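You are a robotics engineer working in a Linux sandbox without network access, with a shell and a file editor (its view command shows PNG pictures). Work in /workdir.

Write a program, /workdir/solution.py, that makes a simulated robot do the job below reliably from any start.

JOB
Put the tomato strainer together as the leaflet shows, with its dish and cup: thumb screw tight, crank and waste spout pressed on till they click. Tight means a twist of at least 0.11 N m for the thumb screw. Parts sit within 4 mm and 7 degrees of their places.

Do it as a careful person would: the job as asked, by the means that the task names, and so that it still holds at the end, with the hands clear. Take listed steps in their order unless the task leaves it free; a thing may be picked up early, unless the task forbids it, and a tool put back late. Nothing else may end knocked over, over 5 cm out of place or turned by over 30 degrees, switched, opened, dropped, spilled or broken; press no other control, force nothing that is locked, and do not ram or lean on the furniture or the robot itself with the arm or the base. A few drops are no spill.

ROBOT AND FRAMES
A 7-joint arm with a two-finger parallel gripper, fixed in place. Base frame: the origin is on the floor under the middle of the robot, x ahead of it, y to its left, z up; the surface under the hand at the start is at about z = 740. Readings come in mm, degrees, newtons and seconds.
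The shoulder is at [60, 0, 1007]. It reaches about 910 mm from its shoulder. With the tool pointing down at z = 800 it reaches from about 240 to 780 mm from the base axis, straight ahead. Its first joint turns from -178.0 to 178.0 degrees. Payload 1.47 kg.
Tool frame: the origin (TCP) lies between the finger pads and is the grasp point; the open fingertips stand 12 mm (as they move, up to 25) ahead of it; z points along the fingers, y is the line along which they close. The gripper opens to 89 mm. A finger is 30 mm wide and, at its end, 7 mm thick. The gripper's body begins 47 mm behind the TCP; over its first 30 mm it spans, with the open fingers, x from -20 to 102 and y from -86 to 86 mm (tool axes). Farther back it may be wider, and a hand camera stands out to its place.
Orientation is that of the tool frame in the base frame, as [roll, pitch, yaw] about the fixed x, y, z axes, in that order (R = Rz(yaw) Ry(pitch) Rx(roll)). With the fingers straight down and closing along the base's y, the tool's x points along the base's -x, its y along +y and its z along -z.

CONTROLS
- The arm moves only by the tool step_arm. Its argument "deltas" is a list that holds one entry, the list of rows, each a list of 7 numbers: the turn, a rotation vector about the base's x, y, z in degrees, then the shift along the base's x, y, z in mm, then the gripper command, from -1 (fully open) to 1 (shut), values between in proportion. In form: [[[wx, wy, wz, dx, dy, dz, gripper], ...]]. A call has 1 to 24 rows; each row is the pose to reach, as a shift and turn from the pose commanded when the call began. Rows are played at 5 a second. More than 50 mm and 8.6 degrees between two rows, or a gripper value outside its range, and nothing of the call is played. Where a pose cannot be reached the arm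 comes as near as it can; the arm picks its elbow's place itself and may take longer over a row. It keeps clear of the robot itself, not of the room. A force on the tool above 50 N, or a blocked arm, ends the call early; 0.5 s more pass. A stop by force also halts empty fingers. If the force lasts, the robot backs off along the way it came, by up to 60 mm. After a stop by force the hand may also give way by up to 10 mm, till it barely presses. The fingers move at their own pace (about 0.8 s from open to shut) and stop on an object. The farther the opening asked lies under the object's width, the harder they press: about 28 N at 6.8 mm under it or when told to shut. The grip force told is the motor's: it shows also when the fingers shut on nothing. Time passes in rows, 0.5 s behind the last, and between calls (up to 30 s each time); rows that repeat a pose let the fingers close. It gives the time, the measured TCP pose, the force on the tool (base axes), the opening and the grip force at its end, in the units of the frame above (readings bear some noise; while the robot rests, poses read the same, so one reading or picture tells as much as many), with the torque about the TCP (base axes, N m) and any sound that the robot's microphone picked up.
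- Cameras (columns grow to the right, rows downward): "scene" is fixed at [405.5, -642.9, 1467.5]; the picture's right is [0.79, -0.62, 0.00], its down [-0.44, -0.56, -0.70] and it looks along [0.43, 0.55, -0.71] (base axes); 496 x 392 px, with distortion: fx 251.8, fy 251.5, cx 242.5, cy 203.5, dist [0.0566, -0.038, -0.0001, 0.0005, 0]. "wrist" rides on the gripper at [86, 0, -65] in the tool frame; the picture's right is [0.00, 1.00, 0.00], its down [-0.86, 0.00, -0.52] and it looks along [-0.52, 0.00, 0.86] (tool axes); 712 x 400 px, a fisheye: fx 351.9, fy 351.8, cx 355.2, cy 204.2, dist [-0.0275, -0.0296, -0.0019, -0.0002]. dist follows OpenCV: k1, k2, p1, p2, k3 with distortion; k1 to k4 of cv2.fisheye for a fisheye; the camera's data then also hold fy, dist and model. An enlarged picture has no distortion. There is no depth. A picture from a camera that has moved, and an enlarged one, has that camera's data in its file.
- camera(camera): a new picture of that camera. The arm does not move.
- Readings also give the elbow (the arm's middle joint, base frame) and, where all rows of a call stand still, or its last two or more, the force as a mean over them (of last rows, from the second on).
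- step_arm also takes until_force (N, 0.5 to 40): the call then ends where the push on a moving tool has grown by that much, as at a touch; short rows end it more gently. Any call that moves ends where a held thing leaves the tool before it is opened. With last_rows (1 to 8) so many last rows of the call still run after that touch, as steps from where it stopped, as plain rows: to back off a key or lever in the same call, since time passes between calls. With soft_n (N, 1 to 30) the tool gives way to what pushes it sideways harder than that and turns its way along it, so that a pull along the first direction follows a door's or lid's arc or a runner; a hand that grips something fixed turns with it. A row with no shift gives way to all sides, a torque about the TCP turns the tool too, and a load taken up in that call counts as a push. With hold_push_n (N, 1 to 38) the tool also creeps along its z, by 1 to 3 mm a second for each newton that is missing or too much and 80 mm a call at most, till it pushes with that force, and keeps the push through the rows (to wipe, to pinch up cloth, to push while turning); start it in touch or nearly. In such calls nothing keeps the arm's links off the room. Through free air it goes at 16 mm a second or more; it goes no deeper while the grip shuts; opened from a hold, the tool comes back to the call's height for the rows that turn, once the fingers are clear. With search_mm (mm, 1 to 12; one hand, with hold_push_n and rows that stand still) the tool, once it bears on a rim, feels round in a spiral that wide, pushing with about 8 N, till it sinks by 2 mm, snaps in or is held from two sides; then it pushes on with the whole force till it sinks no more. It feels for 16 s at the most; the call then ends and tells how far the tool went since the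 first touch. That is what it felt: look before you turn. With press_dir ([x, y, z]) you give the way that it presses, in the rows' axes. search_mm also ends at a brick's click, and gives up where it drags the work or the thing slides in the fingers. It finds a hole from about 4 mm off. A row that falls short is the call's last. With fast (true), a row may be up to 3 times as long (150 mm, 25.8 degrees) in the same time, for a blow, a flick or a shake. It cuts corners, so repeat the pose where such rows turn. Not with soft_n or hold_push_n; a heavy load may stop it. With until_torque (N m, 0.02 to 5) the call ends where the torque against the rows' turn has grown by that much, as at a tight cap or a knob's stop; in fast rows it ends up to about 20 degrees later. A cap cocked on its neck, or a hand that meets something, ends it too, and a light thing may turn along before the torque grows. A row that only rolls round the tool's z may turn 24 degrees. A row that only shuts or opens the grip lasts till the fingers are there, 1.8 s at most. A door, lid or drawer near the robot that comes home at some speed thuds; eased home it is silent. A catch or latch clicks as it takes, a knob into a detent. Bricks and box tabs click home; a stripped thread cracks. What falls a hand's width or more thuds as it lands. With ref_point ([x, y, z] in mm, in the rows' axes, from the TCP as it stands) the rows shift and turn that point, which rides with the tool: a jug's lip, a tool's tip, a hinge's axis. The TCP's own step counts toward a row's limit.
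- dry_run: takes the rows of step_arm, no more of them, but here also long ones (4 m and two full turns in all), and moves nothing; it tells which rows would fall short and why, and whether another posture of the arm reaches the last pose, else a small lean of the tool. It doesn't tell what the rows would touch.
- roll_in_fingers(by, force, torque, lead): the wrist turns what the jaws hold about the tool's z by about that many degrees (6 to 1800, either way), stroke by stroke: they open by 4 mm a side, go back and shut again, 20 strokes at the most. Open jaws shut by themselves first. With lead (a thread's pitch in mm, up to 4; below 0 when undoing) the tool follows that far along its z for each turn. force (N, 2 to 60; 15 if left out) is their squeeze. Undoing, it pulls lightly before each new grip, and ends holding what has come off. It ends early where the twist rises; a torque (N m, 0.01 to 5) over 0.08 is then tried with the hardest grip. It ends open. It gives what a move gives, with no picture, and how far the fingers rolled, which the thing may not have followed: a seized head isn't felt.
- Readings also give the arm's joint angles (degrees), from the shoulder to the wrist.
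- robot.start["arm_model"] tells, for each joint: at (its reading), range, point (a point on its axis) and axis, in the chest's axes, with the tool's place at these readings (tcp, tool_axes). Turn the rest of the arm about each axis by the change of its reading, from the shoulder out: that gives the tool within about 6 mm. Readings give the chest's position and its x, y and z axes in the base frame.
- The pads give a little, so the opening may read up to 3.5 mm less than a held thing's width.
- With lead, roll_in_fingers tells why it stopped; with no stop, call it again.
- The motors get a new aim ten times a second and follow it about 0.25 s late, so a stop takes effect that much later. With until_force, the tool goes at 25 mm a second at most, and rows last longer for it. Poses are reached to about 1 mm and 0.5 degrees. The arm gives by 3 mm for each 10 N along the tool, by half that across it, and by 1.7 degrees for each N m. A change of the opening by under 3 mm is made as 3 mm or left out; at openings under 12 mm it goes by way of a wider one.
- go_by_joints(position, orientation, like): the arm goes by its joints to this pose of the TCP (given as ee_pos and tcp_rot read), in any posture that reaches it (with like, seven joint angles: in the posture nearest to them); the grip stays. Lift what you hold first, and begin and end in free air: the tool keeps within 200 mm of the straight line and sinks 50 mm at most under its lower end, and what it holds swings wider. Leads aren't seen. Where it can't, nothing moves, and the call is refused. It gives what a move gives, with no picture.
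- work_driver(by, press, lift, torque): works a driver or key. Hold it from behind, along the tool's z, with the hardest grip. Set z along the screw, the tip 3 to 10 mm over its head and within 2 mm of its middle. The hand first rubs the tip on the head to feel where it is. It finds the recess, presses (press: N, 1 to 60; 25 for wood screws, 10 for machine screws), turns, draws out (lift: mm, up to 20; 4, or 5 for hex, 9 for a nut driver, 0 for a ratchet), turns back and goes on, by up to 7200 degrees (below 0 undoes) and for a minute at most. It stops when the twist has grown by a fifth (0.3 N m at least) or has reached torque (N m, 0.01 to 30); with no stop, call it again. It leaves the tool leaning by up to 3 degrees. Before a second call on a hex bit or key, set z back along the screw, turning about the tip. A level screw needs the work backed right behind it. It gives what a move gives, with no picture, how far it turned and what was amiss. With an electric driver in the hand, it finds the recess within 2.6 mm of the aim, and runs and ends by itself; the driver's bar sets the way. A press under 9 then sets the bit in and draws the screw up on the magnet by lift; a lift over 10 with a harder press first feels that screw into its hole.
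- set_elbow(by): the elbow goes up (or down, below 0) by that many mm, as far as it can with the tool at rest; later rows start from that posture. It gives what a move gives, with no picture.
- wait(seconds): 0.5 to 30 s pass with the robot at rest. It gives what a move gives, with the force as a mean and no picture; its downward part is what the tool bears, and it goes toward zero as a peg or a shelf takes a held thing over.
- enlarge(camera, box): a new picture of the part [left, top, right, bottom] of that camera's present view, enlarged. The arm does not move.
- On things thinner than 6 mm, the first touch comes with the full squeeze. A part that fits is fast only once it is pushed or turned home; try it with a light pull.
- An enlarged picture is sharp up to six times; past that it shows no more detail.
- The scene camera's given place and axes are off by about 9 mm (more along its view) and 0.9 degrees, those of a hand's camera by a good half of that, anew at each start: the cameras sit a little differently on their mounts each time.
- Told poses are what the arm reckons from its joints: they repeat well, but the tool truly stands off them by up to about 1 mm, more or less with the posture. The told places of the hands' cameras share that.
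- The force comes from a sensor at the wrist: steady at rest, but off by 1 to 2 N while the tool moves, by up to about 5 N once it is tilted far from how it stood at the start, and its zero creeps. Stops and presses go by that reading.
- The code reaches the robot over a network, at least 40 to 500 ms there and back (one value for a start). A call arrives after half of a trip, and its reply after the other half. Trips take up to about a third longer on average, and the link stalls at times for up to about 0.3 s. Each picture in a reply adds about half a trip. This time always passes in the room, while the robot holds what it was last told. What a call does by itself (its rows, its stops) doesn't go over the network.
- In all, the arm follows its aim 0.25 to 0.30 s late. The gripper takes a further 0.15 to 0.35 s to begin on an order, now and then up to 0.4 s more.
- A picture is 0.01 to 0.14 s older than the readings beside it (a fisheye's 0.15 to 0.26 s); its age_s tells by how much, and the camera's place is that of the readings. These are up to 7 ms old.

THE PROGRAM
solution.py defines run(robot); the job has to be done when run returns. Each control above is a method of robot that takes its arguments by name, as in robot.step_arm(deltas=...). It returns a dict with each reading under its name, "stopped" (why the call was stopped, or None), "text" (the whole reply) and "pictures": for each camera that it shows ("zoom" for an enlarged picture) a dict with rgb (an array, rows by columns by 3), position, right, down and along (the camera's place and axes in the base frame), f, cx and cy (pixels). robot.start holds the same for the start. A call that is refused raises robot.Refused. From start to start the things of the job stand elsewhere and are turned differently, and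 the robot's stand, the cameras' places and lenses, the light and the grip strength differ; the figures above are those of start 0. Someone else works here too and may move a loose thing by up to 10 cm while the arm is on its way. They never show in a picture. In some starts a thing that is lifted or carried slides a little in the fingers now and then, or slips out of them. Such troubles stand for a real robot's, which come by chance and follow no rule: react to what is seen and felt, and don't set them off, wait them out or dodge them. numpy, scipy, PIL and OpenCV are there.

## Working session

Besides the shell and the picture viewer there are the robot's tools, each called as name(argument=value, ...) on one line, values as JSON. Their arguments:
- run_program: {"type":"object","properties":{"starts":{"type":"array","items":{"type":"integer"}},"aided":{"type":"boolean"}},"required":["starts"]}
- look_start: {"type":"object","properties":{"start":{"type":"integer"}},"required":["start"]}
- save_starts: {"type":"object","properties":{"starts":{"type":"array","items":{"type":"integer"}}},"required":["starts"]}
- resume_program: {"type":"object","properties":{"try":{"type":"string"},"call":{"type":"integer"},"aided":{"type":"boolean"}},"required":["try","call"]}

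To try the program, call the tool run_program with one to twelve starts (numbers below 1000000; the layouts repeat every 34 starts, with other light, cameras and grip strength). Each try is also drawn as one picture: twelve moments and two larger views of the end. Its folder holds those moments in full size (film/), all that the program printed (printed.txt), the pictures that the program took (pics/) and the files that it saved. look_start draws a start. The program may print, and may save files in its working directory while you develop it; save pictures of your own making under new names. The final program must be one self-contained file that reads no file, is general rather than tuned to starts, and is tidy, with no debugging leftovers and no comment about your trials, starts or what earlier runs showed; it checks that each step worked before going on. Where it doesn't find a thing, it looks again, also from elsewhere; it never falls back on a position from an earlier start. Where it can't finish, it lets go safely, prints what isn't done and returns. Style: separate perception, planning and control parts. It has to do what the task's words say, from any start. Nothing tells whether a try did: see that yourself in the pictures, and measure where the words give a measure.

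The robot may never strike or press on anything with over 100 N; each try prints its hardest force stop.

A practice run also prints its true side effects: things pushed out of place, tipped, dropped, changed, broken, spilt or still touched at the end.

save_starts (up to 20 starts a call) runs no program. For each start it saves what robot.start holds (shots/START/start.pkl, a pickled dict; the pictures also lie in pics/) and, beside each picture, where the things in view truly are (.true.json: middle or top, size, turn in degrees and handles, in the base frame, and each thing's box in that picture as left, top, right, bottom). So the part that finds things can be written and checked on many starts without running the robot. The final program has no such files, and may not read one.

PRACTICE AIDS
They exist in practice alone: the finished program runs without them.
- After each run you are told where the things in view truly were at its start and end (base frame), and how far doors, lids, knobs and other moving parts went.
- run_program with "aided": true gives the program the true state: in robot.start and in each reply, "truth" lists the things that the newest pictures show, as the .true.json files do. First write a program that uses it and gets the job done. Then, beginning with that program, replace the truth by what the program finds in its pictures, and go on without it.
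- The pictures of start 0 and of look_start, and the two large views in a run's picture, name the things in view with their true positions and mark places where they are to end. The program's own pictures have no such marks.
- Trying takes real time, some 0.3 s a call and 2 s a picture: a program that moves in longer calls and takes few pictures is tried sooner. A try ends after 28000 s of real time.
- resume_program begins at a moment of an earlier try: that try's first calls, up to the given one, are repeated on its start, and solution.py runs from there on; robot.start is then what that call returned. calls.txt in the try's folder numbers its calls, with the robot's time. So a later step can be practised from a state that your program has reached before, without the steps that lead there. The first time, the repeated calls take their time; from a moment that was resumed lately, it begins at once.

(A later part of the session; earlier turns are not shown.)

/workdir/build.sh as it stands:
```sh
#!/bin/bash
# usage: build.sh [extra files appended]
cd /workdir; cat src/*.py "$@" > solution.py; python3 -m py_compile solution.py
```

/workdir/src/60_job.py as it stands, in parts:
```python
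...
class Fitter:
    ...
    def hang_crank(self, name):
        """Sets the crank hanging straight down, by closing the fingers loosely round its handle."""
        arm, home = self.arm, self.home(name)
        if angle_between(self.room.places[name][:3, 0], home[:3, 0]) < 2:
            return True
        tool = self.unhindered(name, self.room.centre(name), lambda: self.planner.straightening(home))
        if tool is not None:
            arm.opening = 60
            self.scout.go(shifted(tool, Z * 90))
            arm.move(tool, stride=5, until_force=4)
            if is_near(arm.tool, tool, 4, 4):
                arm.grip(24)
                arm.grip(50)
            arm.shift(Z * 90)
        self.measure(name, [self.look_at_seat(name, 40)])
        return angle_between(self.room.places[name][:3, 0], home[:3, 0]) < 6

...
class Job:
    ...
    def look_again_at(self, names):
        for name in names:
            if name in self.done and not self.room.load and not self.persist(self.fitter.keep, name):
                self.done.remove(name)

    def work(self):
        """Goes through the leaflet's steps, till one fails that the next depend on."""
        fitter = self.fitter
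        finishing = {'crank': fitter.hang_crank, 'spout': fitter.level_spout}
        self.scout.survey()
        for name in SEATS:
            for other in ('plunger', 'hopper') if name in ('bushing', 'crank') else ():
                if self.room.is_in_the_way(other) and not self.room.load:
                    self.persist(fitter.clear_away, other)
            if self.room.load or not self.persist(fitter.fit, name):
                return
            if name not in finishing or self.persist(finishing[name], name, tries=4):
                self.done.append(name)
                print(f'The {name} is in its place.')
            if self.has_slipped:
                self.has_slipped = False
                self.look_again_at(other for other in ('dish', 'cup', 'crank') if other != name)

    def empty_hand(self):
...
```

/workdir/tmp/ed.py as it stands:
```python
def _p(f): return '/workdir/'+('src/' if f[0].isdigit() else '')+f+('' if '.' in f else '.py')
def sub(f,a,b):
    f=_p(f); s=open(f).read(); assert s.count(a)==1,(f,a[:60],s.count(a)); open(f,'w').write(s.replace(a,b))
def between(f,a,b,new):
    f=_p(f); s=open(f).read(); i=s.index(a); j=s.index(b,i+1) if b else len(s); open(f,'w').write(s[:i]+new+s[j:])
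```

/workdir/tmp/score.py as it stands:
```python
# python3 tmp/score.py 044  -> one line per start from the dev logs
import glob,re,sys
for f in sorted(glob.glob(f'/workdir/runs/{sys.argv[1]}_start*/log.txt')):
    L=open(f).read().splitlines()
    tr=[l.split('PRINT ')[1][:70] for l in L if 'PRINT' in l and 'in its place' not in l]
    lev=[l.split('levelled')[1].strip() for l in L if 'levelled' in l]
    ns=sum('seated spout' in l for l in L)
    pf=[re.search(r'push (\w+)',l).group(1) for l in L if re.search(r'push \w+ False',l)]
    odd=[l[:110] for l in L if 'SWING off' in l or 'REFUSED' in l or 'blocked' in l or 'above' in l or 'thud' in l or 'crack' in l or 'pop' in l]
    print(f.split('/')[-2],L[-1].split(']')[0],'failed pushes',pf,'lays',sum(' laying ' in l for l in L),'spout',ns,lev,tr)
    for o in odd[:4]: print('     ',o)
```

```bash
cd /workdir/tmp && python3 - <<'EOF'
from ed import *
sub('60_job',"""            if self.has_slipped:
                self.has_slipped = False
                self.look_again_at(other for other in ('dish', 'cup', 'crank') if other != name)
""","""            shaken = ('dish', 'cup', 'crank') if self.has_slipped else ('crank',) if name == 'spout' else ()
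            self.has_slipped = False
            self.look_again_at(other for other in shaken if other != name)
""")
sub('60_job',"home[:3, 0]) < 2:","home[:3, 0]) < 3.5:")
EOF
cd ..; awk 'length>120' src/*.py; ./build.sh tmp/devlog.py
```

```text
(no output)
```

run_program(starts=[160,161,162,163,164,165,166,167,180,182,183,192], aided=true)

```text
start 160: the program ran to its end; ended at 795 s after 334 calls; force stops 0; side effects: none; picture: runs/054_start160/film.png
truly, at the start (base frame, mm): pulp dish middle [637.0, -203.0, 761.0], turned 129.0 degrees; skins cup middle [679.0, -337.0, 766.0], turned -90.0 degrees; strainer auger middle [456.0, 77.0, 787.0], turned -87.0 degrees; strainer screen middle [467.0, -136.0, 786.0], turned -87.0 degrees; shaft bushing middle [447.0, 235.0, 786.0], turned -87.0 degrees; strainer hopper middle [758.0, 411.0, 784.0], turned -119.0 degrees; strainer plunger middle [585.0, 553.0, 804.0], turned 106.0 degrees; thumb screw middle [374.0, 207.0, 752.0], turned 48.0 degrees; strainer crank middle [441.0, 332.0, 751.0], turned 173.0 degrees; waste spout middle [473.0, -261.0, 786.0], turned -113.0 degrees; drying rest middle [461.0, -19.0, 763.0], turned -87.0 degrees
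truly, at the end (base frame, mm): pulp dish middle [620.0, 47.0, 775.0], turned 90.0 degrees; skins cup middle [620.0, -42.0, 780.0], turned -105.0 degrees; strainer screen middle [620.0, 63.0, 844.0], turned 12.0 degrees; shaft bushing middle [620.0, 211.0, 844.0], turned 179.0 degrees; strainer hopper middle [620.0, 169.0, 923.0], turned -159.0 degrees; strainer plunger middle [620.0, 170.0, 941.0], turned 54.0 degrees; thumb screw middle [620.0, 107.0, 888.0], turned -73.0 degrees; strainer crank middle [621.0, 258.0, 810.0], turned 179.0 degrees; waste spout middle [621.0, -5.0, 844.0], turned 36.0 degrees; drying rest middle [461.0, -19.0, 763.0], turned -87.0 degrees
The strainer is put together.

start 161: the program ran to its end; ended at 831 s after 391 calls; force stops 0; side effects: none; picture: runs/054_start161/film.png
truly, at the start (base frame, mm): pulp dish middle [634.0, -263.0, 761.0], turned 72.0 degrees; skins cup middle [615.0, -144.0, 766.0], turned -133.0 degrees; strainer auger middle [431.0, 108.0, 787.0], turned -95.0 degrees; strainer screen middle [413.0, -104.0, 786.0], turned -95.0 degrees; shaft bushing middle [445.0, 266.0, 786.0], turned -95.0 degrees; strainer hopper middle [794.0, 413.0, 784.0], turned -21.0 degrees; strainer plunger middle [540.0, 563.0, 804.0], turned -13.0 degrees; thumb screw middle [471.0, 431.0, 752.0], turned 5.0 degrees; strainer crank middle [573.0, 411.0, 751.0], turned -163.0 degrees; waste spout middle [402.0, -229.0, 786.0], turned -121.0 degrees
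truly, at the end (base frame, mm): pulp dish middle [620.0, 147.0, 775.0], turned 89.0 degrees; skins cup middle [620.0, 59.0, 780.0], turned -76.0 degrees; strainer screen middle [620.0, 163.0, 844.0], turned 29.0 degrees; shaft bushing middle [620.0, 312.0, 844.0], turned 2.0 degrees; strainer hopper middle [620.0, 271.0, 923.0], turned -33.0 degrees; strainer plunger middle [620.0, 271.0, 941.0], turned -50.0 degrees; thumb screw middle [620.0, 207.0, 888.0], turned -74.0 degrees; strainer crank middle [620.0, 358.0, 810.0], turned 12.0 degrees; waste spout middle [620.0, 95.0, 844.0], turned 76.0 degrees; drying rest middle [423.0, 13.0, 763.0], turned -95.0 degrees
The strainer is put together.

start 162: the program ran to its end; ended at 763 s after 357 calls; force stops 0; side effects: none; picture: runs/054_start162/film.png
truly, at the start (base frame, mm): pulp dish middle [589.0, -378.0, 761.0], turned 51.0 degrees; skins cup middle [655.0, -220.0, 766.0], turned 69.0 degrees; strainer auger middle [432.0, 87.0, 787.0], turned -95.0 degrees; strainer screen middle [414.0, -126.0, 786.0], turned -95.0 degrees; shaft bushing middle [445.0, 244.0, 786.0], turned -95.0 degrees; strainer hopper middle [576.0, 301.0, 784.0], turned 12.0 degrees; strainer plunger middle [634.0, 506.0, 804.0], turned 124.0 degrees; thumb screw middle [583.0, 442.0, 752.0], turned 26.0 degrees; strainer crank middle [370.0, 339.0, 751.0], turned 175.0 degrees; waste spout middle [403.0, -251.0, 786.0], turned -121.0 degrees; drying rest middle [424.0, -9.0, 763.0], turned -95.0 degrees
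truly, at the end (base frame, mm): pulp dish middle [569.0, 46.0, 775.0], turned 90.0 degrees; skins cup middle [570.0, -42.0, 780.0], turned 74.0 degrees; strainer screen middle [570.0, 63.0, 844.0], turned 9.0 degrees; shaft bushing middle [570.0, 211.0, 844.0], turned 94.0 degrees; strainer hopper middle [570.0, 170.0, 923.0], turned -32.0 degrees; strainer plunger middle [570.0, 170.0, 941.0], turned 99.0 degrees; thumb screw middle [570.0, 107.0, 888.0], turned -60.0 degrees; strainer crank middle [570.0, 258.0, 810.0], turned 56.0 degrees; waste spout middle [570.0, -5.0, 843.0], turned 26.0 degrees; drying rest middle [424.0, -9.0, 763.0], turned -95.0 degrees
The strainer is put together.

start 163: the program ran to its end; ended at 877 s after 381 calls; force stops 0; side effects: none; picture: runs/054_start163/film.png
truly, at the start (base frame, mm): pulp dish middle [750.0, -160.0, 761.0], turned 153.0 degrees; skins cup middle [829.0, 170.0, 766.0], turned -162.0 degrees; strainer auger middle [536.0, 38.0, 787.0], turned -88.0 degrees; strainer screen middle [544.0, -175.0, 786.0], turned -88.0 degrees; shaft bushing middle [531.0, 196.0, 786.0], turned -88.0 degrees; strainer hopper middle [777.0, 322.0, 784.0], turned 158.0 degrees; strainer plunger middle [612.0, 340.0, 804.0], turned 99.0 degrees; thumb screw middle [597.0, 504.0, 752.0], turned -63.0 degrees; strainer crank middle [524.0, 373.0, 751.0], turned -172.0 degrees; waste spout middle [548.0, -300.0, 786.0], turned -114.0 degrees; drying rest middle [540.0, -58.0, 763.0], turned -88.0 degrees
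truly, at the end (base frame, mm): pulp dish middle [670.0, 96.0, 775.0], turned -90.0 degrees; skins cup middle [670.0, 8.0, 780.0], turned 128.0 degrees; strainer screen middle [670.0, 113.0, 844.0], turned 11.0 degrees; shaft bushing middle [670.0, 261.0, 844.0], turned 180.0 degrees; strainer hopper middle [670.0, 220.0, 923.0], turned 164.0 degrees; strainer plunger middle [670.0, 220.0, 941.0], turned 93.0 degrees; thumb screw middle [670.0, 157.0, 888.0], turned -87.0 degrees; strainer crank middle [671.0, 308.0, 810.0], turned 177.0 degrees; waste spout middle [670.0, 45.0, 843.0], turned 38.0 degrees; drying rest middle [539.0, -57.0, 763.0], turned -88.0 degrees
The strainer is put together.

start 164: the program ran to its end; ended at 870 s after 375 calls; force stops 0; side effects: none; picture: runs/054_start164/film.png
truly, at the start (base frame, mm): pulp dish middle [540.0, -180.0, 761.0], turned 55.0 degrees; skins cup middle [530.0, -390.0, 766.0], turned 86.0 degrees; strainer auger middle [399.0, 139.0, 787.0], turned -88.0 degrees; strainer screen middle [409.0, -74.0, 786.0], turned -87.0 degrees; shaft bushing middle [392.0, 297.0, 786.0], turned -88.0 degrees; strainer hopper middle [588.0, 428.0, 784.0], turned -149.0 degrees; strainer plunger middle [651.0, 559.0, 804.0], turned -93.0 degrees; thumb screw middle [408.0, 636.0, 752.0], turned -167.0 degrees; strainer crank middle [372.0, 395.0, 751.0], turned 171.0 degrees; waste spout middle [414.0, -199.0, 786.0], turned -114.0 degrees; drying rest middle [404.0, 43.0, 763.0], turned -87.0 degrees
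truly, at the end (base frame, mm): pulp dish middle [570.0, 96.0, 775.0], turned 90.0 degrees; skins cup middle [570.0, 8.0, 780.0], turned -156.0 degrees; strainer screen middle [570.0, 113.0, 844.0], turned 169.0 degrees; shaft bushing middle [570.0, 261.0, 844.0], turned 1.0 degrees; strainer hopper middle [570.0, 219.0, 923.0], turned -158.0 degrees; strainer plunger middle [571.0, 219.0, 941.0], turned -105.0 degrees; thumb screw middle [570.0, 157.0, 888.0], turned 166.0 degrees; strainer crank middle [570.0, 308.0, 810.0], turned 30.0 degrees; waste spout middle [570.0, 45.0, 843.0], turned 108.0 degrees; drying rest middle [404.0, 44.0, 763.0], turned -87.0 degrees
The strainer is put together.

start 165: the program ran to its end; ended at 1106 s after 516 calls; force stops 0; side effects: none; picture: runs/054_start165/film.png
truly, at the start (base frame, mm): pulp dish middle [554.0, -193.0, 761.0], turned -164.0 degrees; skins cup middle [682.0, -180.0, 766.0], turned 4.0 degrees; strainer auger middle [399.0, -23.0, 787.0], turned -83.0 degrees; strainer screen middle [425.0, -235.0, 786.0], turned -83.0 degrees; shaft bushing middle [380.0, 134.0, 786.0], turned -83.0 degrees; strainer hopper middle [581.0, 291.0, 784.0], turned -42.0 degrees; strainer plunger middle [341.0, 491.0, 804.0], turned 158.0 degrees; thumb screw middle [420.0, 235.0, 752.0], turned -10.0 degrees; strainer crank middle [429.0, 349.0, 751.0], turned -167.0 degrees; waste spout middle [441.0, -359.0, 786.0], turned -109.0 degrees; drying rest middle [411.0, -118.0, 763.0], turned -83.0 degrees
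truly, at the end (base frame, mm): pulp dish middle [570.0, 45.0, 775.0], turned -91.0 degrees; skins cup middle [570.0, -42.0, 780.0], turned 3.0 degrees; strainer screen middle [570.0, 63.0, 844.0], turned 12.0 degrees; shaft bushing middle [570.0, 211.0, 844.0], turned 180.0 degrees; strainer hopper middle [570.0, 169.0, 923.0], turned -17.0 degrees; strainer plunger middle [570.0, 170.0, 941.0], turned 111.0 degrees; thumb screw middle [570.0, 107.0, 888.0], turned -56.0 degrees; strainer crank middle [570.0, 258.0, 810.0], turned 1.0 degrees; waste spout middle [570.0, -5.0, 844.0], turned 45.0 degrees; drying rest middle [411.0, -118.0, 763.0], turned -83.0 degrees
Trouble with the hopper: the hopper slipped out of the finge
Trouble with the hopper: there is no way to grip the hopper.
Trouble with the hopper: there is no way to grip the hopper.
Trouble with the hopper: the fingers missed the hopper.
Trouble with the hopper: the hopper slipped out of the finge
Trouble with the hopper: the hopper slipped out of the finge
Trouble with the bushing: the bushing slipped out of the fin
The strainer is put together.

start 166: the program ran to its end; ended at 768 s after 361 calls; force stops 0; side effects: none; picture: runs/054_start166/film.png
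truly, at the start (base frame, mm): pulp dish middle [351.0, -468.0, 761.0], turned 128.0 degrees; skins cup middle [583.0, -359.0, 766.0], turned 65.0 degrees; strainer auger middle [396.0, -120.0, 787.0], turned -131.0 degrees; strainer screen middle [255.0, -281.0, 786.0], turned -131.0 degrees; shaft bushing middle [500.0, -1.0, 786.0], turned -131.0 degrees; strainer hopper middle [792.0, -67.0, 784.0], turned 153.0 degrees; strainer plunger middle [884.0, 23.0, 804.0], turned 108.0 degrees; thumb screw middle [830.0, 86.0, 752.0], turned -30.0 degrees; strainer crank middle [584.0, 48.0, 751.0], turned 121.0 degrees; waste spout middle [173.0, -375.0, 786.0], turned -158.0 degrees; drying rest middle [332.0, -193.0, 763.0], turned -131.0 degrees
truly, at the end (base frame, mm): pulp dish middle [542.0, -265.0, 775.0], turned 45.0 degrees; skins cup middle [480.0, -326.0, 780.0], turned 114.0 degrees; strainer screen middle [554.0, -252.0, 844.0], turned -37.0 degrees; shaft bushing middle [659.0, -148.0, 844.0], turned -44.0 degrees; strainer hopper middle [629.0, -176.0, 923.0], turned 57.0 degrees; strainer plunger middle [628.0, -177.0, 941.0], turned 90.0 degrees; thumb screw middle [585.0, -221.0, 888.0], turned -104.0 degrees; strainer crank middle [692.0, -115.0, 810.0], turned 129.0 degrees; waste spout middle [506.0, -301.0, 843.0], turned -10.0 degrees; drying rest middle [332.0, -192.0, 763.0], turned -131.0 degrees
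The strainer is put together.

start 167: the program ran to its end; ended at 1039 s after 426 calls; force stops 0; side effects: none; picture: runs/054_start167/film.png
truly, at the start (base frame, mm): pulp dish middle [651.0, -304.0, 761.0], turned -80.0 degrees; skins cup middle [530.0, -208.0, 766.0], turned -91.0 degrees; strainer auger middle [428.0, -39.0, 787.0], turned -86.0 degrees; strainer screen middle [443.0, -252.0, 786.0], turned -86.0 degrees; shaft bushing middle [416.0, 118.0, 786.0], turned -86.0 degrees; strainer hopper middle [648.0, 317.0, 784.0], turned -136.0 degrees; strainer plunger middle [511.0, 581.0, 804.0], turned -9.0 degrees; thumb screw middle [592.0, 460.0, 752.0], turned -87.0 degrees; strainer crank middle [485.0, 294.0, 751.0], turned -164.0 degrees; waste spout middle [452.0, -377.0, 786.0], turned -112.0 degrees; peg block middle [450.0, 422.0, 752.0], turned -90.0 degrees
truly, at the end (base frame, mm): pulp dish middle [621.0, -5.0, 775.0], turned -90.0 degrees; skins cup middle [620.0, -92.0, 780.0], turned -121.0 degrees; strainer screen middle [620.0, 13.0, 844.0], turned 169.0 degrees; shaft bushing middle [620.0, 161.0, 844.0], turned 177.0 degrees; strainer hopper middle [620.0, 120.0, 923.0], turned -54.0 degrees; strainer plunger middle [620.0, 120.0, 941.0], turned -38.0 degrees; thumb screw middle [620.0, 57.0, 888.0], turned -83.0 degrees; strainer crank middle [620.0, 208.0, 810.0], turned 10.0 degrees; waste spout middle [620.0, -55.0, 844.0], turned 142.0 degrees; drying rest middle [436.0, -135.0, 763.0], turned -86.0 degrees
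Trouble with the crank: the crank is not where it was.
Trouble with the hopper: the hopper slipped out of the finge
The strainer is put together.

start 180: the program ran to its end; ended at 912 s after 386 calls; force stops 0; side effects: none; picture: runs/054_start180/film.png
truly, at the start (base frame, mm): pulp dish middle [485.0, -432.0, 761.0], turned 163.0 degrees; skins cup middle [507.0, -213.0, 766.0], turned 166.0 degrees; strainer auger middle [360.0, 25.0, 787.0], turned -88.0 degrees; strainer screen middle [367.0, -188.0, 786.0], turned -88.0 degrees; shaft bushing middle [354.0, 183.0, 786.0], turned -88.0 degrees; strainer hopper middle [694.0, 387.0, 784.0], turned -4.0 degrees; strainer plunger middle [569.0, 303.0, 804.0], turned 5.0 degrees; thumb screw middle [498.0, 562.0, 752.0], turned 89.0 degrees; strainer crank middle [393.0, 298.0, 751.0], turned -159.0 degrees; waste spout middle [371.0, -313.0, 786.0], turned -115.0 degrees; drying rest middle [363.0, -71.0, 763.0], turned -88.0 degrees
truly, at the end (base frame, mm): pulp dish middle [570.0, -5.0, 775.0], turned 90.0 degrees; skins cup middle [570.0, -92.0, 780.0], turned 128.0 degrees; strainer screen middle [570.0, 13.0, 844.0], turned 171.0 degrees; shaft bushing middle [570.0, 161.0, 844.0], turned 75.0 degrees; strainer hopper middle [570.0, 120.0, 923.0], turned -100.0 degrees; strainer plunger middle [571.0, 120.0, 941.0], turned 24.0 degrees; thumb screw middle [570.0, 57.0, 888.0], turned -87.0 degrees; strainer crank middle [572.0, 208.0, 810.0], turned 180.0 degrees; waste spout middle [570.0, -55.0, 843.0], turned 158.0 degrees; drying rest middle [363.0, -71.0, 763.0], turned -88.0 degrees
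Trouble with the crank: the plunger is in the way.
Trouble with the plunger: the plunger slipped out of the fin
The strainer is put together.

start 182: the program ran to its end; ended at 781 s after 349 calls; force stops 0; side effects: none; picture: runs/054_start182/film.png
truly, at the start (base frame, mm): pulp dish middle [631.0, -187.0, 761.0], turned -17.0 degrees; skins cup middle [547.0, -354.0, 766.0], turned -162.0 degrees; strainer auger middle [381.0, 133.0, 787.0], turned -82.0 degrees; strainer screen middle [413.0, -78.0, 786.0], turned -81.0 degrees; shaft bushing middle [357.0, 289.0, 786.0], turned -82.0 degrees; strainer hopper middle [658.0, 208.0, 784.0], turned 99.0 degrees; strainer plunger middle [624.0, 418.0, 804.0], turned -100.0 degrees; thumb screw middle [420.0, 663.0, 752.0], turned -164.0 degrees; strainer crank middle [419.0, 379.0, 751.0], turned 166.0 degrees; waste spout middle [431.0, -202.0, 786.0], turned -108.0 degrees; peg block middle [400.0, 522.0, 752.0], turned -90.0 degrees
truly, at the end (base frame, mm): pulp dish middle [571.0, 95.0, 775.0], turned -90.0 degrees; skins cup middle [571.0, 8.0, 780.0], turned 158.0 degrees; strainer screen middle [570.0, 113.0, 844.0], turned 21.0 degrees; shaft bushing middle [570.0, 261.0, 844.0], turned 83.0 degrees; strainer hopper middle [570.0, 219.0, 923.0], turned 131.0 degrees; strainer plunger middle [571.0, 220.0, 941.0], turned -60.0 degrees; thumb screw middle [570.0, 157.0, 888.0], turned -71.0 degrees; strainer crank middle [570.0, 308.0, 810.0], turned 90.0 degrees; waste spout middle [571.0, 45.0, 844.0], turned 154.0 degrees; drying rest middle [395.0, 38.0, 763.0], turned -81.0 degrees
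The strainer is put together.

start 183: the program ran to its end; ended at 1003 s after 404 calls; force stops 0; side effects: none; picture: runs/054_start183/film.png
truly, at the start (base frame, mm): pulp dish middle [609.0, -225.0, 761.0], turned -85.0 degrees; skins cup middle [672.0, -110.0, 766.0], turned -4.0 degrees; strainer auger middle [430.0, 223.0, 787.0], turned -93.0 degrees; strainer screen middle [418.0, 10.0, 786.0], turned -93.0 degrees; shaft bushing middle [439.0, 381.0, 786.0], turned -93.0 degrees; strainer hopper middle [628.0, 544.0, 784.0], turned -115.0 degrees; strainer plunger middle [405.0, 641.0, 808.0], turned -92.0 degrees; thumb screw middle [400.0, 743.0, 752.0], turned -55.0 degrees; strainer crank middle [451.0, 476.0, 751.0], turned -159.0 degrees; waste spout middle [411.0, -114.0, 786.0], turned -120.0 degrees; drying rest middle [425.0, 128.0, 763.0], turned -93.0 degrees
truly, at the end (base frame, mm): pulp dish middle [570.0, 195.0, 775.0], turned -91.0 degrees; skins cup middle [570.0, 108.0, 780.0], turned 56.0 degrees; strainer screen middle [570.0, 213.0, 844.0], turned 168.0 degrees; strainer hopper middle [570.0, 320.0, 923.0], turned -112.0 degrees; strainer plunger middle [570.0, 320.0, 941.0], turned -103.0 degrees; thumb screw middle [570.0, 257.0, 888.0], turned -6.0 degrees; strainer crank middle [571.0, 408.0, 810.0], turned 177.0 degrees; waste spout middle [570.0, 145.0, 844.0], turned 122.0 degrees; drying rest middle [425.0, 128.0, 763.0], turned -93.0 degrees
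Trouble with the cup: the fingers missed the cup.
Trouble with the screw: the plunger is in the way.
The strainer is put together.

start 192: the program ran to its end; ended at 854 s after 387 calls; force stops 0; side effects: none; picture: runs/054_start192/film.png
truly, at the start (base frame, mm): pulp dish middle [691.0, -155.0, 761.0], turned -7.0 degrees; skins cup middle [583.0, -217.0, 766.0], turned -43.0 degrees; strainer auger middle [440.0, 144.0, 787.0], turned -96.0 degrees; strainer screen middle [417.0, -68.0, 786.0], turned -96.0 degrees; shaft bushing middle [457.0, 301.0, 786.0], turned -96.0 degrees; strainer hopper middle [625.0, 509.0, 784.0], turned 170.0 degrees; strainer plunger middle [560.0, 401.0, 804.0], turned -76.0 degrees; thumb screw middle [652.0, 351.0, 752.0], turned -106.0 degrees; strainer crank middle [475.0, 408.0, 751.0], turned -180.0 degrees; waste spout middle [403.0, -193.0, 786.0], turned -123.0 degrees; drying rest middle [429.0, 48.0, 763.0], turned -96.0 degrees
truly, at the end (base frame, mm): pulp dish middle [621.0, 146.0, 775.0], turned -90.0 degrees; skins cup middle [620.0, 58.0, 780.0], turned 70.0 degrees; strainer screen middle [620.0, 163.0, 844.0], turned 169.0 degrees; shaft bushing middle [620.0, 311.0, 844.0], turned 1.0 degrees; strainer hopper middle [621.0, 269.0, 923.0], turned 162.0 degrees; strainer plunger middle [622.0, 269.0, 941.0], turned -88.0 degrees; thumb screw middle [620.0, 207.0, 888.0], turned -166.0 degrees; strainer crank middle [620.0, 358.0, 810.0], turned 4.0 degrees; waste spout middle [621.0, 95.0, 844.0], turned 123.0 degrees; drying rest middle [429.0, 48.0, 763.0], turned -96.0 degrees
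The strainer is put together.
```

```bash
cd /workdir && python3 tmp/score.py 054 | cut -c1-200; awk '/STEP clear_away hopper/,/STEP fit crank/' runs/054_start165/log.txt | cut -c1-230
```

```text
054_start160 [334 794s failed pushes [] lays 0 spout 2 ['True [ 1.   0.4 -1.2]'] ['The strainer is put together.']
054_start161 [390 831s failed pushes ['dish', 'dish', 'dish', 'dish', 'dish', 'dish'] lays 1 spout 2 ['True [ 1.   0.6 -2. ]'] ['The strainer is put together.']
      [324 714s] REFUSED go_by_joints it found no way there; nothing moved [ 576.  159. 1015.] [ 12.   2.  27. 132. 
054_start162 [357 763s failed pushes [] lays 1 spout 2 ['True [ 0.8 -0.4 -1.9]'] ['The strainer is put together.']
054_start163 [381 877s failed pushes [] lays 3 spout 2 ['True [ 0.9  0.1 -2. ]'] ['The strainer is put together.']
054_start164 [375 870s failed pushes [] lays 2 spout 2 ['True [ 0.7  0.  -2. ]'] ['The strainer is put together.']
054_start165 [516 1106s failed pushes [] lays 3 spout 2 ['True [ 0.4  0.1 -1.3]'] ['Trouble with the hopper: the hopper slipped out of the fingers.', 'Trouble with the hopper: there is no way to grip 
054_start166 [361 768s failed pushes [] lays 1 spout 2 ['True [ 0.9  0.5 -1.7]'] ['The strainer is put together.']
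054_start167 [426 1038s failed pushes ['screen'] lays 1 spout 2 ['True [ 0.7  0.2 -1.2]'] ['Trouble with the crank: the crank is not where it was.', 'Trouble with the hopper: the hopper slipped out of
      [350 886s]    step_arm stopped in row 7: the held thing left the tool; the commanded pose is now the measured 
054_start180 [386 911s failed pushes [] lays 1 spout 2 ['True [ 0.6 -0.3 -2.1]'] ['Trouble with the crank: the plunger is in the way.', 'Trouble with the plunger: the plunger slipped out of the finger
054_start182 [349 781s failed pushes [] lays 1 spout 2 ['True [ 0.9  0.6 -1.2]'] ['The strainer is put together.']
054_start183 [404 1002s failed pushes [] lays 2 spout 2 ['True [ 0.6  0.4 -1.8]'] ['Trouble with the cup: the fingers missed the cup.', 'Trouble with the screw: the plunger is in the way.', 'The strai
054_start192 [387 854s failed pushes ['dish'] lays 2 spout 2 ['True [ 0.5  0.6 -1.3]'] ['The strainer is put together.']
[175 470s] STEP clear_away hopper cpu 63
[175 470s]   grasp hopper cost 6  #1 [556. 342. 834.] lean 0>0 face 26
[180 477s]    lying hopper q=0.88 moved [-0.2 -1.1  0. ] 1deg err [-1.  -0.1  0. ] (true [581.0, 291.0, 784.0] -42.0/0)
[180 477s]   grasp hopper cost 8  #1 [557. 342. 834.] lean 0>-156 face 24
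[184 485s]   took hopper gap 8.0 28.1
[186 486s]    held hopper q=0.46 gap 8.0 change [ 2.   0.8 -0.7  1.2  0.9 -0. ] err [ 2.8 -3.5  5.4] (true [579.0, 296.0, 806.0] -42.0/7)
[186 486s]   laying hopper [547. 499. 834.] lean 0>-53 face 30
[186 486s]    carry line [579. 291.] h28 > [575. 450.] h40
[187 498s]    step_arm stopped in row 6: the held thing left the tool; the commanded pose is now the measured one [] F [-0.2 -0.2  0.2] gap 0.0
[187 498s] PRINT Trouble with the hopper: the hopper slipped out of the fingers.
[187 498s]  search hopper [575.9 449.3 782. ] 0
[201 516s]    lying hopper q=0.84 moved [ 1.1 -1.  -1.9] 0deg err [-1.4  0.4 -0.9] (true [642.0, 434.0, 777.0] -53.0/59)
[201 516s]    lying hopper q=0.04 moved [ 0.8 -0.4  0.1] 0deg err [11.6 -2.2  7.1] (true [642.0, 434.0, 777.0] -53.0/59)
[201 516s]    lying hopper q=0.84 moved [ 1.1  0.8 -1.9] 0deg err [-1.4  0.4 -0.9] (true [642.0, 434.0, 777.0] -53.0/59)
[201 516s]    lying hopper q=0.06 moved [-0.2  0.7 -0.3] 0deg err [15.4  4.3  6.7] (true [642.0, 434.0, 777.0] -53.0/59)
[201 516s]    lying hopper q=0.84 moved [ 0.5 -0.3 -0.9] 1deg err [-1.4  0.4 -0.9] (true [642.0, 434.0, 777.0] -53.0/59)
[201 516s]    lying hopper q=0.84 moved [-0.3  0.4  0.9] 0deg err [-1.4  0.4 -0.9] (true [642.0, 434.0, 777.0] -53.0/59)
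[201 516s]    lying hopper q=0.84 moved [ 0.4  0.4 -0.7] 1deg err [-1.4  0.4 -0.9] (true [642.0, 434.0, 777.0] -53.0/59)
[201 516s]    lying hopper q=0.13 moved [ 1.6  0.5 -0.2] 1deg err [ 25.3  -9.7 -11. ] (true [642.0, 434.0, 777.0] -53.0/59)
[201 516s]    lying hopper q=0.13 moved [ 0.1 -0.5  1.8] 1deg err [ 22.6 -15.8  -3.1] (true [642.0, 434.0, 777.0] -53.0/59)
[201 516s]    lying hopper q=0.13 moved [-0.  -0.7  1.7] 0deg err [24.2 12.8 -2.3] (true [642.0, 434.0, 777.0] -53.0/59)
[201 516s]    lying hopper q=0.14 moved [0.5 0.5 0.6] 1deg err [  1.6   0.1 -14.2] (true [642.0, 434.0, 777.0] -53.0/59)
[201 516s]    anyhow hopper q=0.84 z [0.86, -0.05, 0.51] err [-1.4  0.4 -0.9] (true [642.0, 434.0, 777.0] -53.0/59)
[201 516s]    confirm hopper [601.7 437.5 755.5] True
[201 516s]   grasp hopper cost inf 
[201 516s]   grasp hopper cost inf 
[201 516s]   grasp hopper cost inf {'least': -1.5}
[201 516s] PRINT Trouble with the hopper: there is no way to grip the hopper.
[201 516s]  search hopper [602.8 436.6 753.6] 0
[214 543s]    lying hopper q=0.83 moved [ 0.2 -0.2 -1.6] 0deg err [-1.5  0.6 -0.6] (true [642.0, 434.0, 777.0] -53.0/59)
[214 543s]    lying hopper q=0.05 moved [ 1.1  1.4 -0.5] 0deg err [0.9 2.8 6.5] (true [642.0, 434.0, 777.0] -53.0/59)
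[214 543s]    lying hopper q=0.83 moved [ 0.   0.1 -1.6] 0deg err [-1.5  0.6 -0.6] (true [642.0, 434.0, 777.0] -53.0/59)
[214 543s]    lying hopper q=0.06 moved [-0.4  1.  -0.4] 0deg err [15.8  5.4  6.6] (true [642.0, 434.0, 777.0] -53.0/59)
[214 543s]    lying hopper q=0.83 moved [ 0.   0.1 -0.3] 0deg err [-1.5  0.6 -0.6] (true [642.0, 434.0, 777.0] -53.0/59)
[214 543s]    lying hopper q=0.83 moved [ 0.2 -0.2 -0.3] 0deg err [-1.5  0.6 -0.6] (true [642.0, 434.0, 777.0] -53.0/59)
[214 543s]    lying hopper q=0.83 moved [ 0.   0.1 -0.3] 0deg err [-1.5  0.6 -0.6] (true [642.0, 434.0, 777.0] -53.0/59)
[214 543s]    lying hopper q=0.12 moved [0.1 0.1 0.1] 0deg err [ 24.9  -9.8 -11.1] (true [642.0, 434.0, 777.0] -53.0/59)
[214 543s]    lying hopper q=0.13 moved [-0.6 -0.1  3.9] 0deg err [24.7 14.4 -2.2] (true [642.0, 434.0, 777.0] -53.0/59)
[214 543s]    lying hopper q=0.13 moved [-0.4  0.3  0.5] 0deg err [ 23.  -17.1  -3.4] (true [642.0, 434.0, 777.0] -53.0/59)
[214 543s]    lying hopper q=0.15 moved [ 0.1  0.1 -0.1] 0deg err [  1.6   0.4 -14.1] (true [642.0, 434.0, 777.0] -53.0/59)
[214 543s]    anyhow hopper q=0.83 z [0.86, -0.05, 0.51] err [-1.5  0.6 -0.6] (true [642.0, 434.0, 777.0] -53.0/59)
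[214 543s]    confirm hopper [602.6 437.  755.5] True
[214 543s]   grasp hopper cost 552  #43 [582. 445. 773.] lean 55>-20 face -5
[219 562s]    lying hopper q=0.78 moved [ 1.1 -0.7 -0.1] 1deg err [-0.5  0.1 -0.4] (true [642.0, 434.0, 777.0] -53.0/59)
[219 562s]   grasp hopper cost inf 
[219 562s]   grasp hopper cost inf 
[219 562s]   grasp hopper cost inf {'least': -1.5}
[219 562s] PRINT Trouble with the hopper: there is no way to grip the hopper.
[219 562s]  search hopper [603.9 436.1 753.7] 0
[234 583s]    lying hopper q=0.83 moved [-0.2 -0.7 -1.9] 0deg err [-1.5  0.6 -0.9] (true [642.0, 434.0, 777.0] -53.0/59)
[234 583s]    lying hopper q=0.04 moved [ 0.8 -0.3 -0.8] 1deg err [ 8.5 -1.3  6.2] (true [642.0, 434.0, 777.0] -53.0/59)
[234 583s]    lying hopper q=0.83 moved [ 1.1  0.7 -1.9] 0deg err [-1.5  0.6 -0.9] (true [642.0, 434.0, 777.0] -53.0/59)
[234 583s]    lying hopper q=0.07 moved [-0.4  0.4  0.4] 1deg err [14.1  4.4  7.4] (true [642.0, 434.0, 777.0] -53.0/59)
[234 583s]    lying hopper q=0.84 moved [-0.2  0.1  0.7] 1deg err [-1.5  0.6 -1. ] (true [642.0, 434.0, 777.0] -53.0/59)
[234 583s]    lying hopper q=0.83 moved [-0.3  0.1  1.4] 1deg err [-1.5  0.6 -0.9] (true [642.0, 434.0, 777.0] -53.0/59)
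[234 583s]    lying hopper q=0.84 moved [-0.2  0.1  0.7] 1deg err [-1.5  0.6 -1. ] (true [642.0, 434.0, 777.0] -53.0/59)
[234 583s]    lying hopper q=0.12 moved [ 0.  -0.3 -0.2] 0deg err [ 24.7  -9.7 -10.1] (true [642.0, 434.0, 777.0] -53.0/59)
[234 583s]    lying hopper q=0.12 moved [-0.5  0.5  0.6] 0deg err [22.9 10.3 -7.7] (true [642.0, 434.0, 777.0] -53.0/59)
[234 583s]    lying hopper q=0.13 moved [-2.2 -0.7  1.3] 2deg err [ 19.6 -16.    0.7] (true [642.0, 434.0, 777.0] -53.0/59)
[234 583s]    lying hopper q=0.12 moved [-0.9 -0.1  2. ] 1deg err [22.3 13.8 -1.6] (true [642.0, 434.0, 777.0] -53.0/59)
[234 583s]    anyhow hopper q=0.84 z [0.86, -0.05, 0.51] err [-1.5  0.6 -1. ] (true [642.0, 434.0, 777.0] -53.0/59)
[234 583s]    confirm hopper [603.  437.4 755.5] True
[234 583s]   grasp hopper cost 487  #35 [581. 445. 773.] lean 54>-19 face -4
[239 601s]    lying hopper q=0.80 moved [ 1.1 -0.4  0.1] 1deg err [-0.7  0.2 -0.4] (true [642.0, 434.0, 777.0] -53.0/59)
[239 601s]   grasp hopper cost 486  #35 [582. 444. 773.] lean 55>-19 face -4
[244 612s] PRINT Trouble with the hopper: the fingers missed the hopper.
[244 612s]  search hopper [603.8 436.3 753.7] 0
[259 633s]    lying hopper q=0.84 moved [ 0.5 -0.8 -1.8] 1deg err [-1.2  0.6 -1.2] (true [654.0, 447.0, 777.0] -50.0/60)
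[259 633s]    lying hopper q=0.06 moved [ 0.8  0.1 -0.8] 1deg err [0.8 6.1 6.2] (true [654.0, 447.0, 777.0] -50.0/60)
[259 633s]    lying hopper q=0.84 moved [ 0.5 -0.1 -1.8] 0deg err [-1.2  0.6 -1.2] (true [654.0, 447.0, 777.0] -50.0/60)
[259 633s]    lying hopper q=0.06 moved [ 0.1 -0.   0.5] 1deg err [11.   7.3  7.5] (true [654.0, 447.0, 777.0] -50.0/60)
[259 633s]    lying hopper q=0.84 moved [ 0.4 -0.2 -0.8] 0deg err [-1.3  0.6 -1.2] (true [654.0, 447.0, 777.0] -50.0/60)
[259 633s]    lying hopper q=0.83 moved [-0.7  0.3  1.3] 1deg err [-1.3  0.6 -1.2] (true [654.0, 447.0, 777.0] -50.0/60)
[259 633s]    lying hopper q=0.83 moved [ 0.4 -0.2 -0.7] 0deg err [-1.3  0.6 -1.2] (true [654.0, 447.0, 777.0] -50.0/60)
[259 633s]    lying hopper q=0.13 moved [ 1.1 -0.2  1.5] 2deg err [ 18.4  21.7 -16.4] (true [654.0, 447.0, 777.0] -50.0/60)
[259 633s]    lying hopper q=0.13 moved [ 1.1  0.6 -0.1] 2deg err [ 26.7  -0.4 -16.1] (true [654.0, 447.0, 777.0] -50.0/60)
[259 633s]    lying hopper q=0.14 moved [-1.5  0.8  0.7] 0deg err [22.8 -5.  -6.3] (true [654.0, 447.0, 777.0] -50.0/60)
[259 633s]    lying hopper q=0.08 moved [0.1 0.1 0.2] 0deg err [ 23.4  13.9 -25.1] (true [654.0, 447.0, 777.0] -50.0/60)
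[259 633s]    anyhow hopper q=0.84 z [0.81, 0.31, 0.5] err [-1.2  0.6 -1.2] (true [654.0, 447.0, 777.0] -50.0/60)
[259 633s]    confirm hopper [616.9 434.6 755.5] True
[259 633s]   grasp hopper cost 457  #35 [597. 426. 774.] lean 52>21 face 21
[264 650s]    lying hopper q=0.79 moved [ 0.7 -0.2 -0. ] 1deg err [-0.6  0.3 -0.8] (true [654.0, 447.0, 777.0] -50.0/60)
[264 650s]   grasp hopper cost 458  #35 [597. 426. 774.] lean 53>21 face 21
[268 658s]    step_arm stopped in row 3: the held thing left the tool; the commanded pose is now the measured one [] F [-0.5 -0.6  1. ] gap 0.0
[268 658s]   took hopper gap 0.0 21.2
[270 659s] PRINT Trouble with the hopper: the hopper slipped out of the fingers.
[270 659s]  search hopper [618.4 433.2 782.7] 0
[284 680s]    lying hopper q=0.81 moved [ 0.5  0.1 -1.4] 0deg err [-1.6  0.6 -0.4] (true [676.0, 414.0, 777.0] 32.0/59)
[284 680s]    lying hopper q=0.04 moved [ 1.2 -1.  -0.8] 0deg err [ 8.3 -2.5  6.2] (true [676.0, 414.0, 777.0] 32.0/59)
[284 680s]    lying hopper q=0.81 moved [-0.3  0.4 -1.4] 0deg err [-1.6  0.6 -0.4] (true [676.0, 414.0, 777.0] 32.0/59)
[284 680s]    lying hopper q=0.06 moved [-0.2  0.5 -0.3] 0deg err [15.7  3.9  6.7] (true [676.0, 414.0, 777.0] 32.0/59)
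[284 680s]    lying hopper q=0.83 moved [-0.2  0.4 -0.2] 0deg err [-1.5  0.5 -0.7] (true [676.0, 414.0, 777.0] 32.0/59)
[284 680s]    lying hopper q=0.81 moved [ 0.5  0.1 -0. ] 0deg err [-1.6  0.6 -0.4] (true [676.0, 414.0, 777.0] 32.0/59)
[284 680s]    lying hopper q=0.83 moved [-0.2  0.4 -0.3] 0deg err [-1.5  0.5 -0.7] (true [676.0, 414.0, 777.0] 32.0/59)
[284 680s]    lying hopper q=0.12 moved [0.5 0.2 2.1] 1deg err [ 25.3 -10.5 -12.2] (true [676.0, 414.0, 777.0] 32.0/59)
[284 680s]    lying hopper q=0.13 moved [0.1 0.  0.2] 0deg err [ 19.7 -16.9  -2.1] (true [676.0, 414.0, 777.0] 32.0/59)
[284 680s]    lying hopper q=0.13 moved [ 0.5 -0.1  0. ] 0deg err [23.9 12.7 -1.9] (true [676.0, 414.0, 777.0] 32.0/59)
[284 680s]    lying hopper q=0.17 moved [0.7 0.5 0.1] 1deg err [ -0.2   0.5 -15.1] (true [676.0, 414.0, 777.0] 32.0/59)
[284 680s]    anyhow hopper q=0.83 z [0.85, -0.1, 0.51] err [-1.5  0.5 -0.7] (true [676.0, 414.0, 777.0] 32.0/59)
[284 680s]    confirm hopper [636.3 418.8 755.5] True
[284 680s]   grasp hopper cost 475  #35 [615. 424. 774.] lean 53>-12 face -7
[289 699s]    lying hopper q=0.80 moved [ 0.9 -0.4 -0.4] 1deg err [-0.9  0.2 -0.6] (true [676.0, 414.0, 777.0] 32.0/59)
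[289 699s]   grasp hopper cost 479  #35 [616. 424. 773.] lean 54>-12 face -7
[293 707s]   took hopper gap 31.6 28.0
[295 708s]    held hopper q=0.78 gap 31.6 change [ 1.8  0.3  0.6  0.2 -4.4 -0.5] err [-0.2 -0.5 -0.4] (true [677.0, 414.0, 803.0] 38.0/64)
[295 708s]   laying hopper [522. 481. 774.] lean 57>-30 face -31
[295 708s]    carry line [677. 414.] h22 > [575. 450.] h40
[296 720s]    step_arm stopped in row 4: the held thing left the tool; the commanded pose is now the measured one [] F [-0.8 -0.7  1.1] gap 0.0
[296 720s] PRINT Trouble with the hopper: the hopper slipped out of the fingers.
[296 720s]  search hopper [566.8 455.5 791.7] 0
[311 740s]    lying hopper q=0.84 moved [-0.  -0.4 -1.3] 0deg err [-1.3 -0.5 -0.3] (true [638.0, 406.0, 777.0] -1.0/59)
[311 740s]    lying hopper q=0.06 moved [ 0.2 -0.4 -1.2] 1deg err [  1.6 -16.2   5.8] (true [638.0, 406.0, 777.0] -1.0/59)
[311 740s]    lying hopper q=0.84 moved [ 0.2 -0.3 -1.7] 0deg err [-1.3 -0.4 -0.5] (true [638.0, 406.0, 777.0] -1.0/59)
[311 740s]    lying hopper q=0.10 moved [-0.6 -0.4  1. ] 2deg err [ 11.1 -12.8   8. ] (true [638.0, 406.0, 777.0] -1.0/59)
[311 740s]    lying hopper q=0.83 moved [ 0.2 -0.3 -0.3] 0deg err [-1.3 -0.4 -0.5] (true [638.0, 406.0, 777.0] -1.0/59)
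[311 740s]    lying hopper q=0.84 moved [-0.  -0.4 -0.3] 0deg err [-1.3 -0.4 -0.5] (true [638.0, 406.0, 777.0] -1.0/59)
[311 740s]    lying hopper q=0.83 moved [-0.2 -0.3  0.1] 0deg err [-1.3 -0.4 -0.5] (true [638.0, 406.0, 777.0] -1.0/59)
[311 740s]    lying hopper q=0.12 moved [-0.1  0.4  0.3] 0deg err [  6.7 -27.1  -2.5] (true [638.0, 406.0, 777.0] -1.0/59)
[311 740s]    lying hopper q=0.10 moved [-0.5  0.1  1.3] 0deg err [27.4 -8.2 -5.7] (true [638.0, 406.0, 777.0] -1.0/59)
[311 740s]    lying hopper q=0.09 moved [ 0.3  0.5 -0.1] 0deg err [ 26.1  -2.4 -29.1] (true [638.0, 406.0, 777.0] -1.0/59)
[311 740s]    lying hopper q=0.09 moved [ 0.6  0.6 -0.6] 1deg err [10.5 -4.6 13.8] (true [638.0, 406.0, 777.0] -1.0/59)
[311 740s]    anyhow hopper q=0.84 z [0.56, -0.65, 0.51] err [-1.3 -0.5 -0.3] (true [638.0, 406.0, 777.0] -1.0/59)
[311 740s]    confirm hopper [612.1 434.5 755.5] True
[311 740s]   grasp hopper cost 52  #11 [621. 338. 810.] lean 9>131 face 131
[315 754s]    lying hopper q=0.80 moved [ 0.8  0.1 -1.1] 0deg err [-0.5 -0.4 -1.4] (true [638.0, 406.0, 777.0] -1.0/59)
[315 754s]   grasp hopper cost 52  #11 [622. 338. 809.] lean 9>131 face 131
[319 762s]   took hopper gap 6.5 27.1
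[321 763s]    held hopper q=0.78 gap 6.5 change [ 1.  -1.9 -1.  -1.9 -0.5  2.2] err [-0.6 -0.3 -0.2] (true [640.0, 405.0, 808.0] -2.0/59)
[321 763s]   laying hopper [525. 428. 837.] lean 50>-63 face 121
[321 763s]    carry line [639. 405.] h29 > [631. 380.] h30 > [575. 450.] h40
[325 780s]    step_arm stopped in row 13: force  [] F [-0.8 -0.7  1.4] gap 6.5
[329 784s]    lying hopper q=0.56 moved [ 0.5  1.  -0.5] 3deg err [-0.4 -0.4 -0.4] (true [576.0, 451.0, 784.0] -30.0/0)
[329 784s]    lying hopper q=0.56 moved [ 0.6 -0.4 -0.6] 3deg err [-0.4 -0.5 -0.5] (true [576.0, 451.0, 784.0] -30.0/0)
[329 784s] STEP fit bushing cpu 151
[329 784s]   grasp bushing cost 21  #0 [377. 151. 806.] lean 0>52 face 97
[335 794s]    lying bushing q=0.88 moved [ 0.1 -0.9  0.1] 0deg err [-1.  -0.3  0.1] (true [380.0, 134.0, 786.0] -173.0/90)
[335 794s]   grasp bushing cost 21  #0 [377. 151. 806.] lean 0>-83 face 97
[339 802s]    step_arm stopped in row 1: the held thing left the tool; the commanded pose is now the measured one [] F [-0.7 -0.3  0.5] gap 32.0
[339 802s]   took bushing gap 32.0 0.1
[341 803s] PRINT Trouble with the bushing: the bushing slipped out of the fingers.
[341 803s]  search bushing [380.6 123.1 795.1] 0
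[361 832s]    lying bushing q=0.14 moved [-1.9 -1.3  0.6] 2deg err [  2.9   0.2 -29.4] (true [380.0, 135.0, 786.0] -174.0/91)
[361 832s]    lying bushing q=0.83 moved [ 0.5 -0.1  0.5] 1deg err [-0.8  0.3  0.3] (true [380.0, 135.0, 786.0] -174.0/91)
[361 832s]    lying bushing q=0.12 moved [-1.2  0.5  0.4] 2deg err [ -8.5  -1.5 -29.6] (true [380.0, 135.0, 786.0] -174.0/91)
[361 832s]    lying bushing q=0.08 moved [ 0.2 -0.1  0.6] 0deg err [ -9.2  -5.8 -34.9] (true [380.0, 135.0, 786.0] -174.0/91)
[361 832s]    lying bushing q=0.08 moved [-0.7 -0.1 21.2] 180deg err [ -8.3  -4.6 -35.3] (true [380.0, 135.0, 786.0] -174.0/91)
[361 832s]    lying bushing q=0.81 moved [0.5 0.2 0. ] 1deg err [-0.8  0.2  0.3] (true [380.0, 135.0, 786.0] -174.0/91)
[361 832s]    lying bushing q=0.81 moved [ 0.6 -0.2  0.2] 0deg err [-0.8  0.2  0.3] (true [380.0, 135.0, 786.0] -174.0/91)
[361 832s]    lying bushing q=0.81 moved [ 0.5  0.2 -0.1] 1deg err [-0.8  0.1  0.3] (true [380.0, 135.0, 786.0] -174.0/91)
[361 832s]    lying bushing q=0.22 moved [-0.2  1.   0.6] 1deg err [-1.5  1.2  1.6] (true [380.0, 135.0, 786.0] -174.0/91)
[361 832s]    lying bushing q=0.18 moved [-0.3  0.8 -1. ] 3deg err [ 0.5  4.6 -1.9] (true [380.0, 135.0, 786.0] -174.0/91)
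[361 832s]    anyhow bushing q=0.83 z [-0.15, 0.99, -0.02] err [-0.8  0.3  0.3] (true [380.0, 135.0, 786.0] -174.0/91)
[361 832s]    confirm bushing [386.5 126.1 756. ] True
[361 832s]   grasp bushing cost 23  #0 [377. 152. 806.] lean 1>-81 face 99
[365 846s]    lying bushing q=0.89 moved [ 0.1 -0.  -0.1] 0deg err [-0.7  0.3  0.2] (true [380.0, 135.0, 786.0] -174.0/91)
[365 846s]   grasp bushing cost 24  #0 [377. 153. 806.] lean 1>-82 face 98
[369 854s]   took bushing gap 30.4 3.2
[371 855s]    held bushing q=0.91 gap 30.4 change [ 0.3 -0.1 -0.2 -0.4  0.   0.2] err [-1.1  0.6 -0.1] (true [380.0, 135.0, 832.0] -174.0/91)
[371 855s]    carry line [379. 136.] h76 > [475. 236.] h79 > [569. 260.] h134
[375 860s]    stand from here [-0.1 -0.3 -0.2]
[378 864s]    held bushing q=0.90 gap 30.4 change [ 0.1 -0.  -0.1 -0.2 -0.1 -0. ] err [-1.2  0.8  0.5] (true [570.0, 258.0, 844.0] -180.0/90)
[380 872s]   push bushing True short by 0.8 [569. 228. 864.] lean 0>-162 face 90 F [ 1.4  5.1 -0.2] gap 32.0 j [ 15.  23.  10. 104.  -5.  53. -63.]
[382 876s]    SHORT [569. 229. 924.] lean 0>-116 face 90 got [569. 224. 924.] lean 0>-116 face 90 [ 14.  19.  11. 100.  -4.  61. -64.] clock: 876.0 ee_pos: [569.3, 224.4, 923.8] tcp_rot: [-179.9, 0.2, 90.4] ft_force: [-0.5, -0.6, 
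[384 877s]    seated bushing q=0.88 offsets [1.2 0.3 3.3] in stand [-32.2   0.4 105.4] err [-0.8  0.7  0.6] (true [570.0, 212.0, 844.0] 175.0/93)
[384 877s] PRINT The bushing is in its place.
[384 877s] STEP keep dish cpu 164
[386 878s]    seated dish q=0.95 offsets [-0.8  1.2  0.8] in stand [125.3  -0.4  13.2] err [-1.4 -0.1 -0.9] (true [570.0, 45.0, 775.0] -91.0/0)
[386 878s] STEP keep cup cpu 164
[388 880s]    seated cup q=0.96 offsets [0.  0.1 0.1] in stand [211.9   0.1  14. ] err [-0.9  0.1 -0.1] (true [570.0, -42.0, 780.0] 3.0/0)
[388 880s] STEP fit crank cpu 164
```

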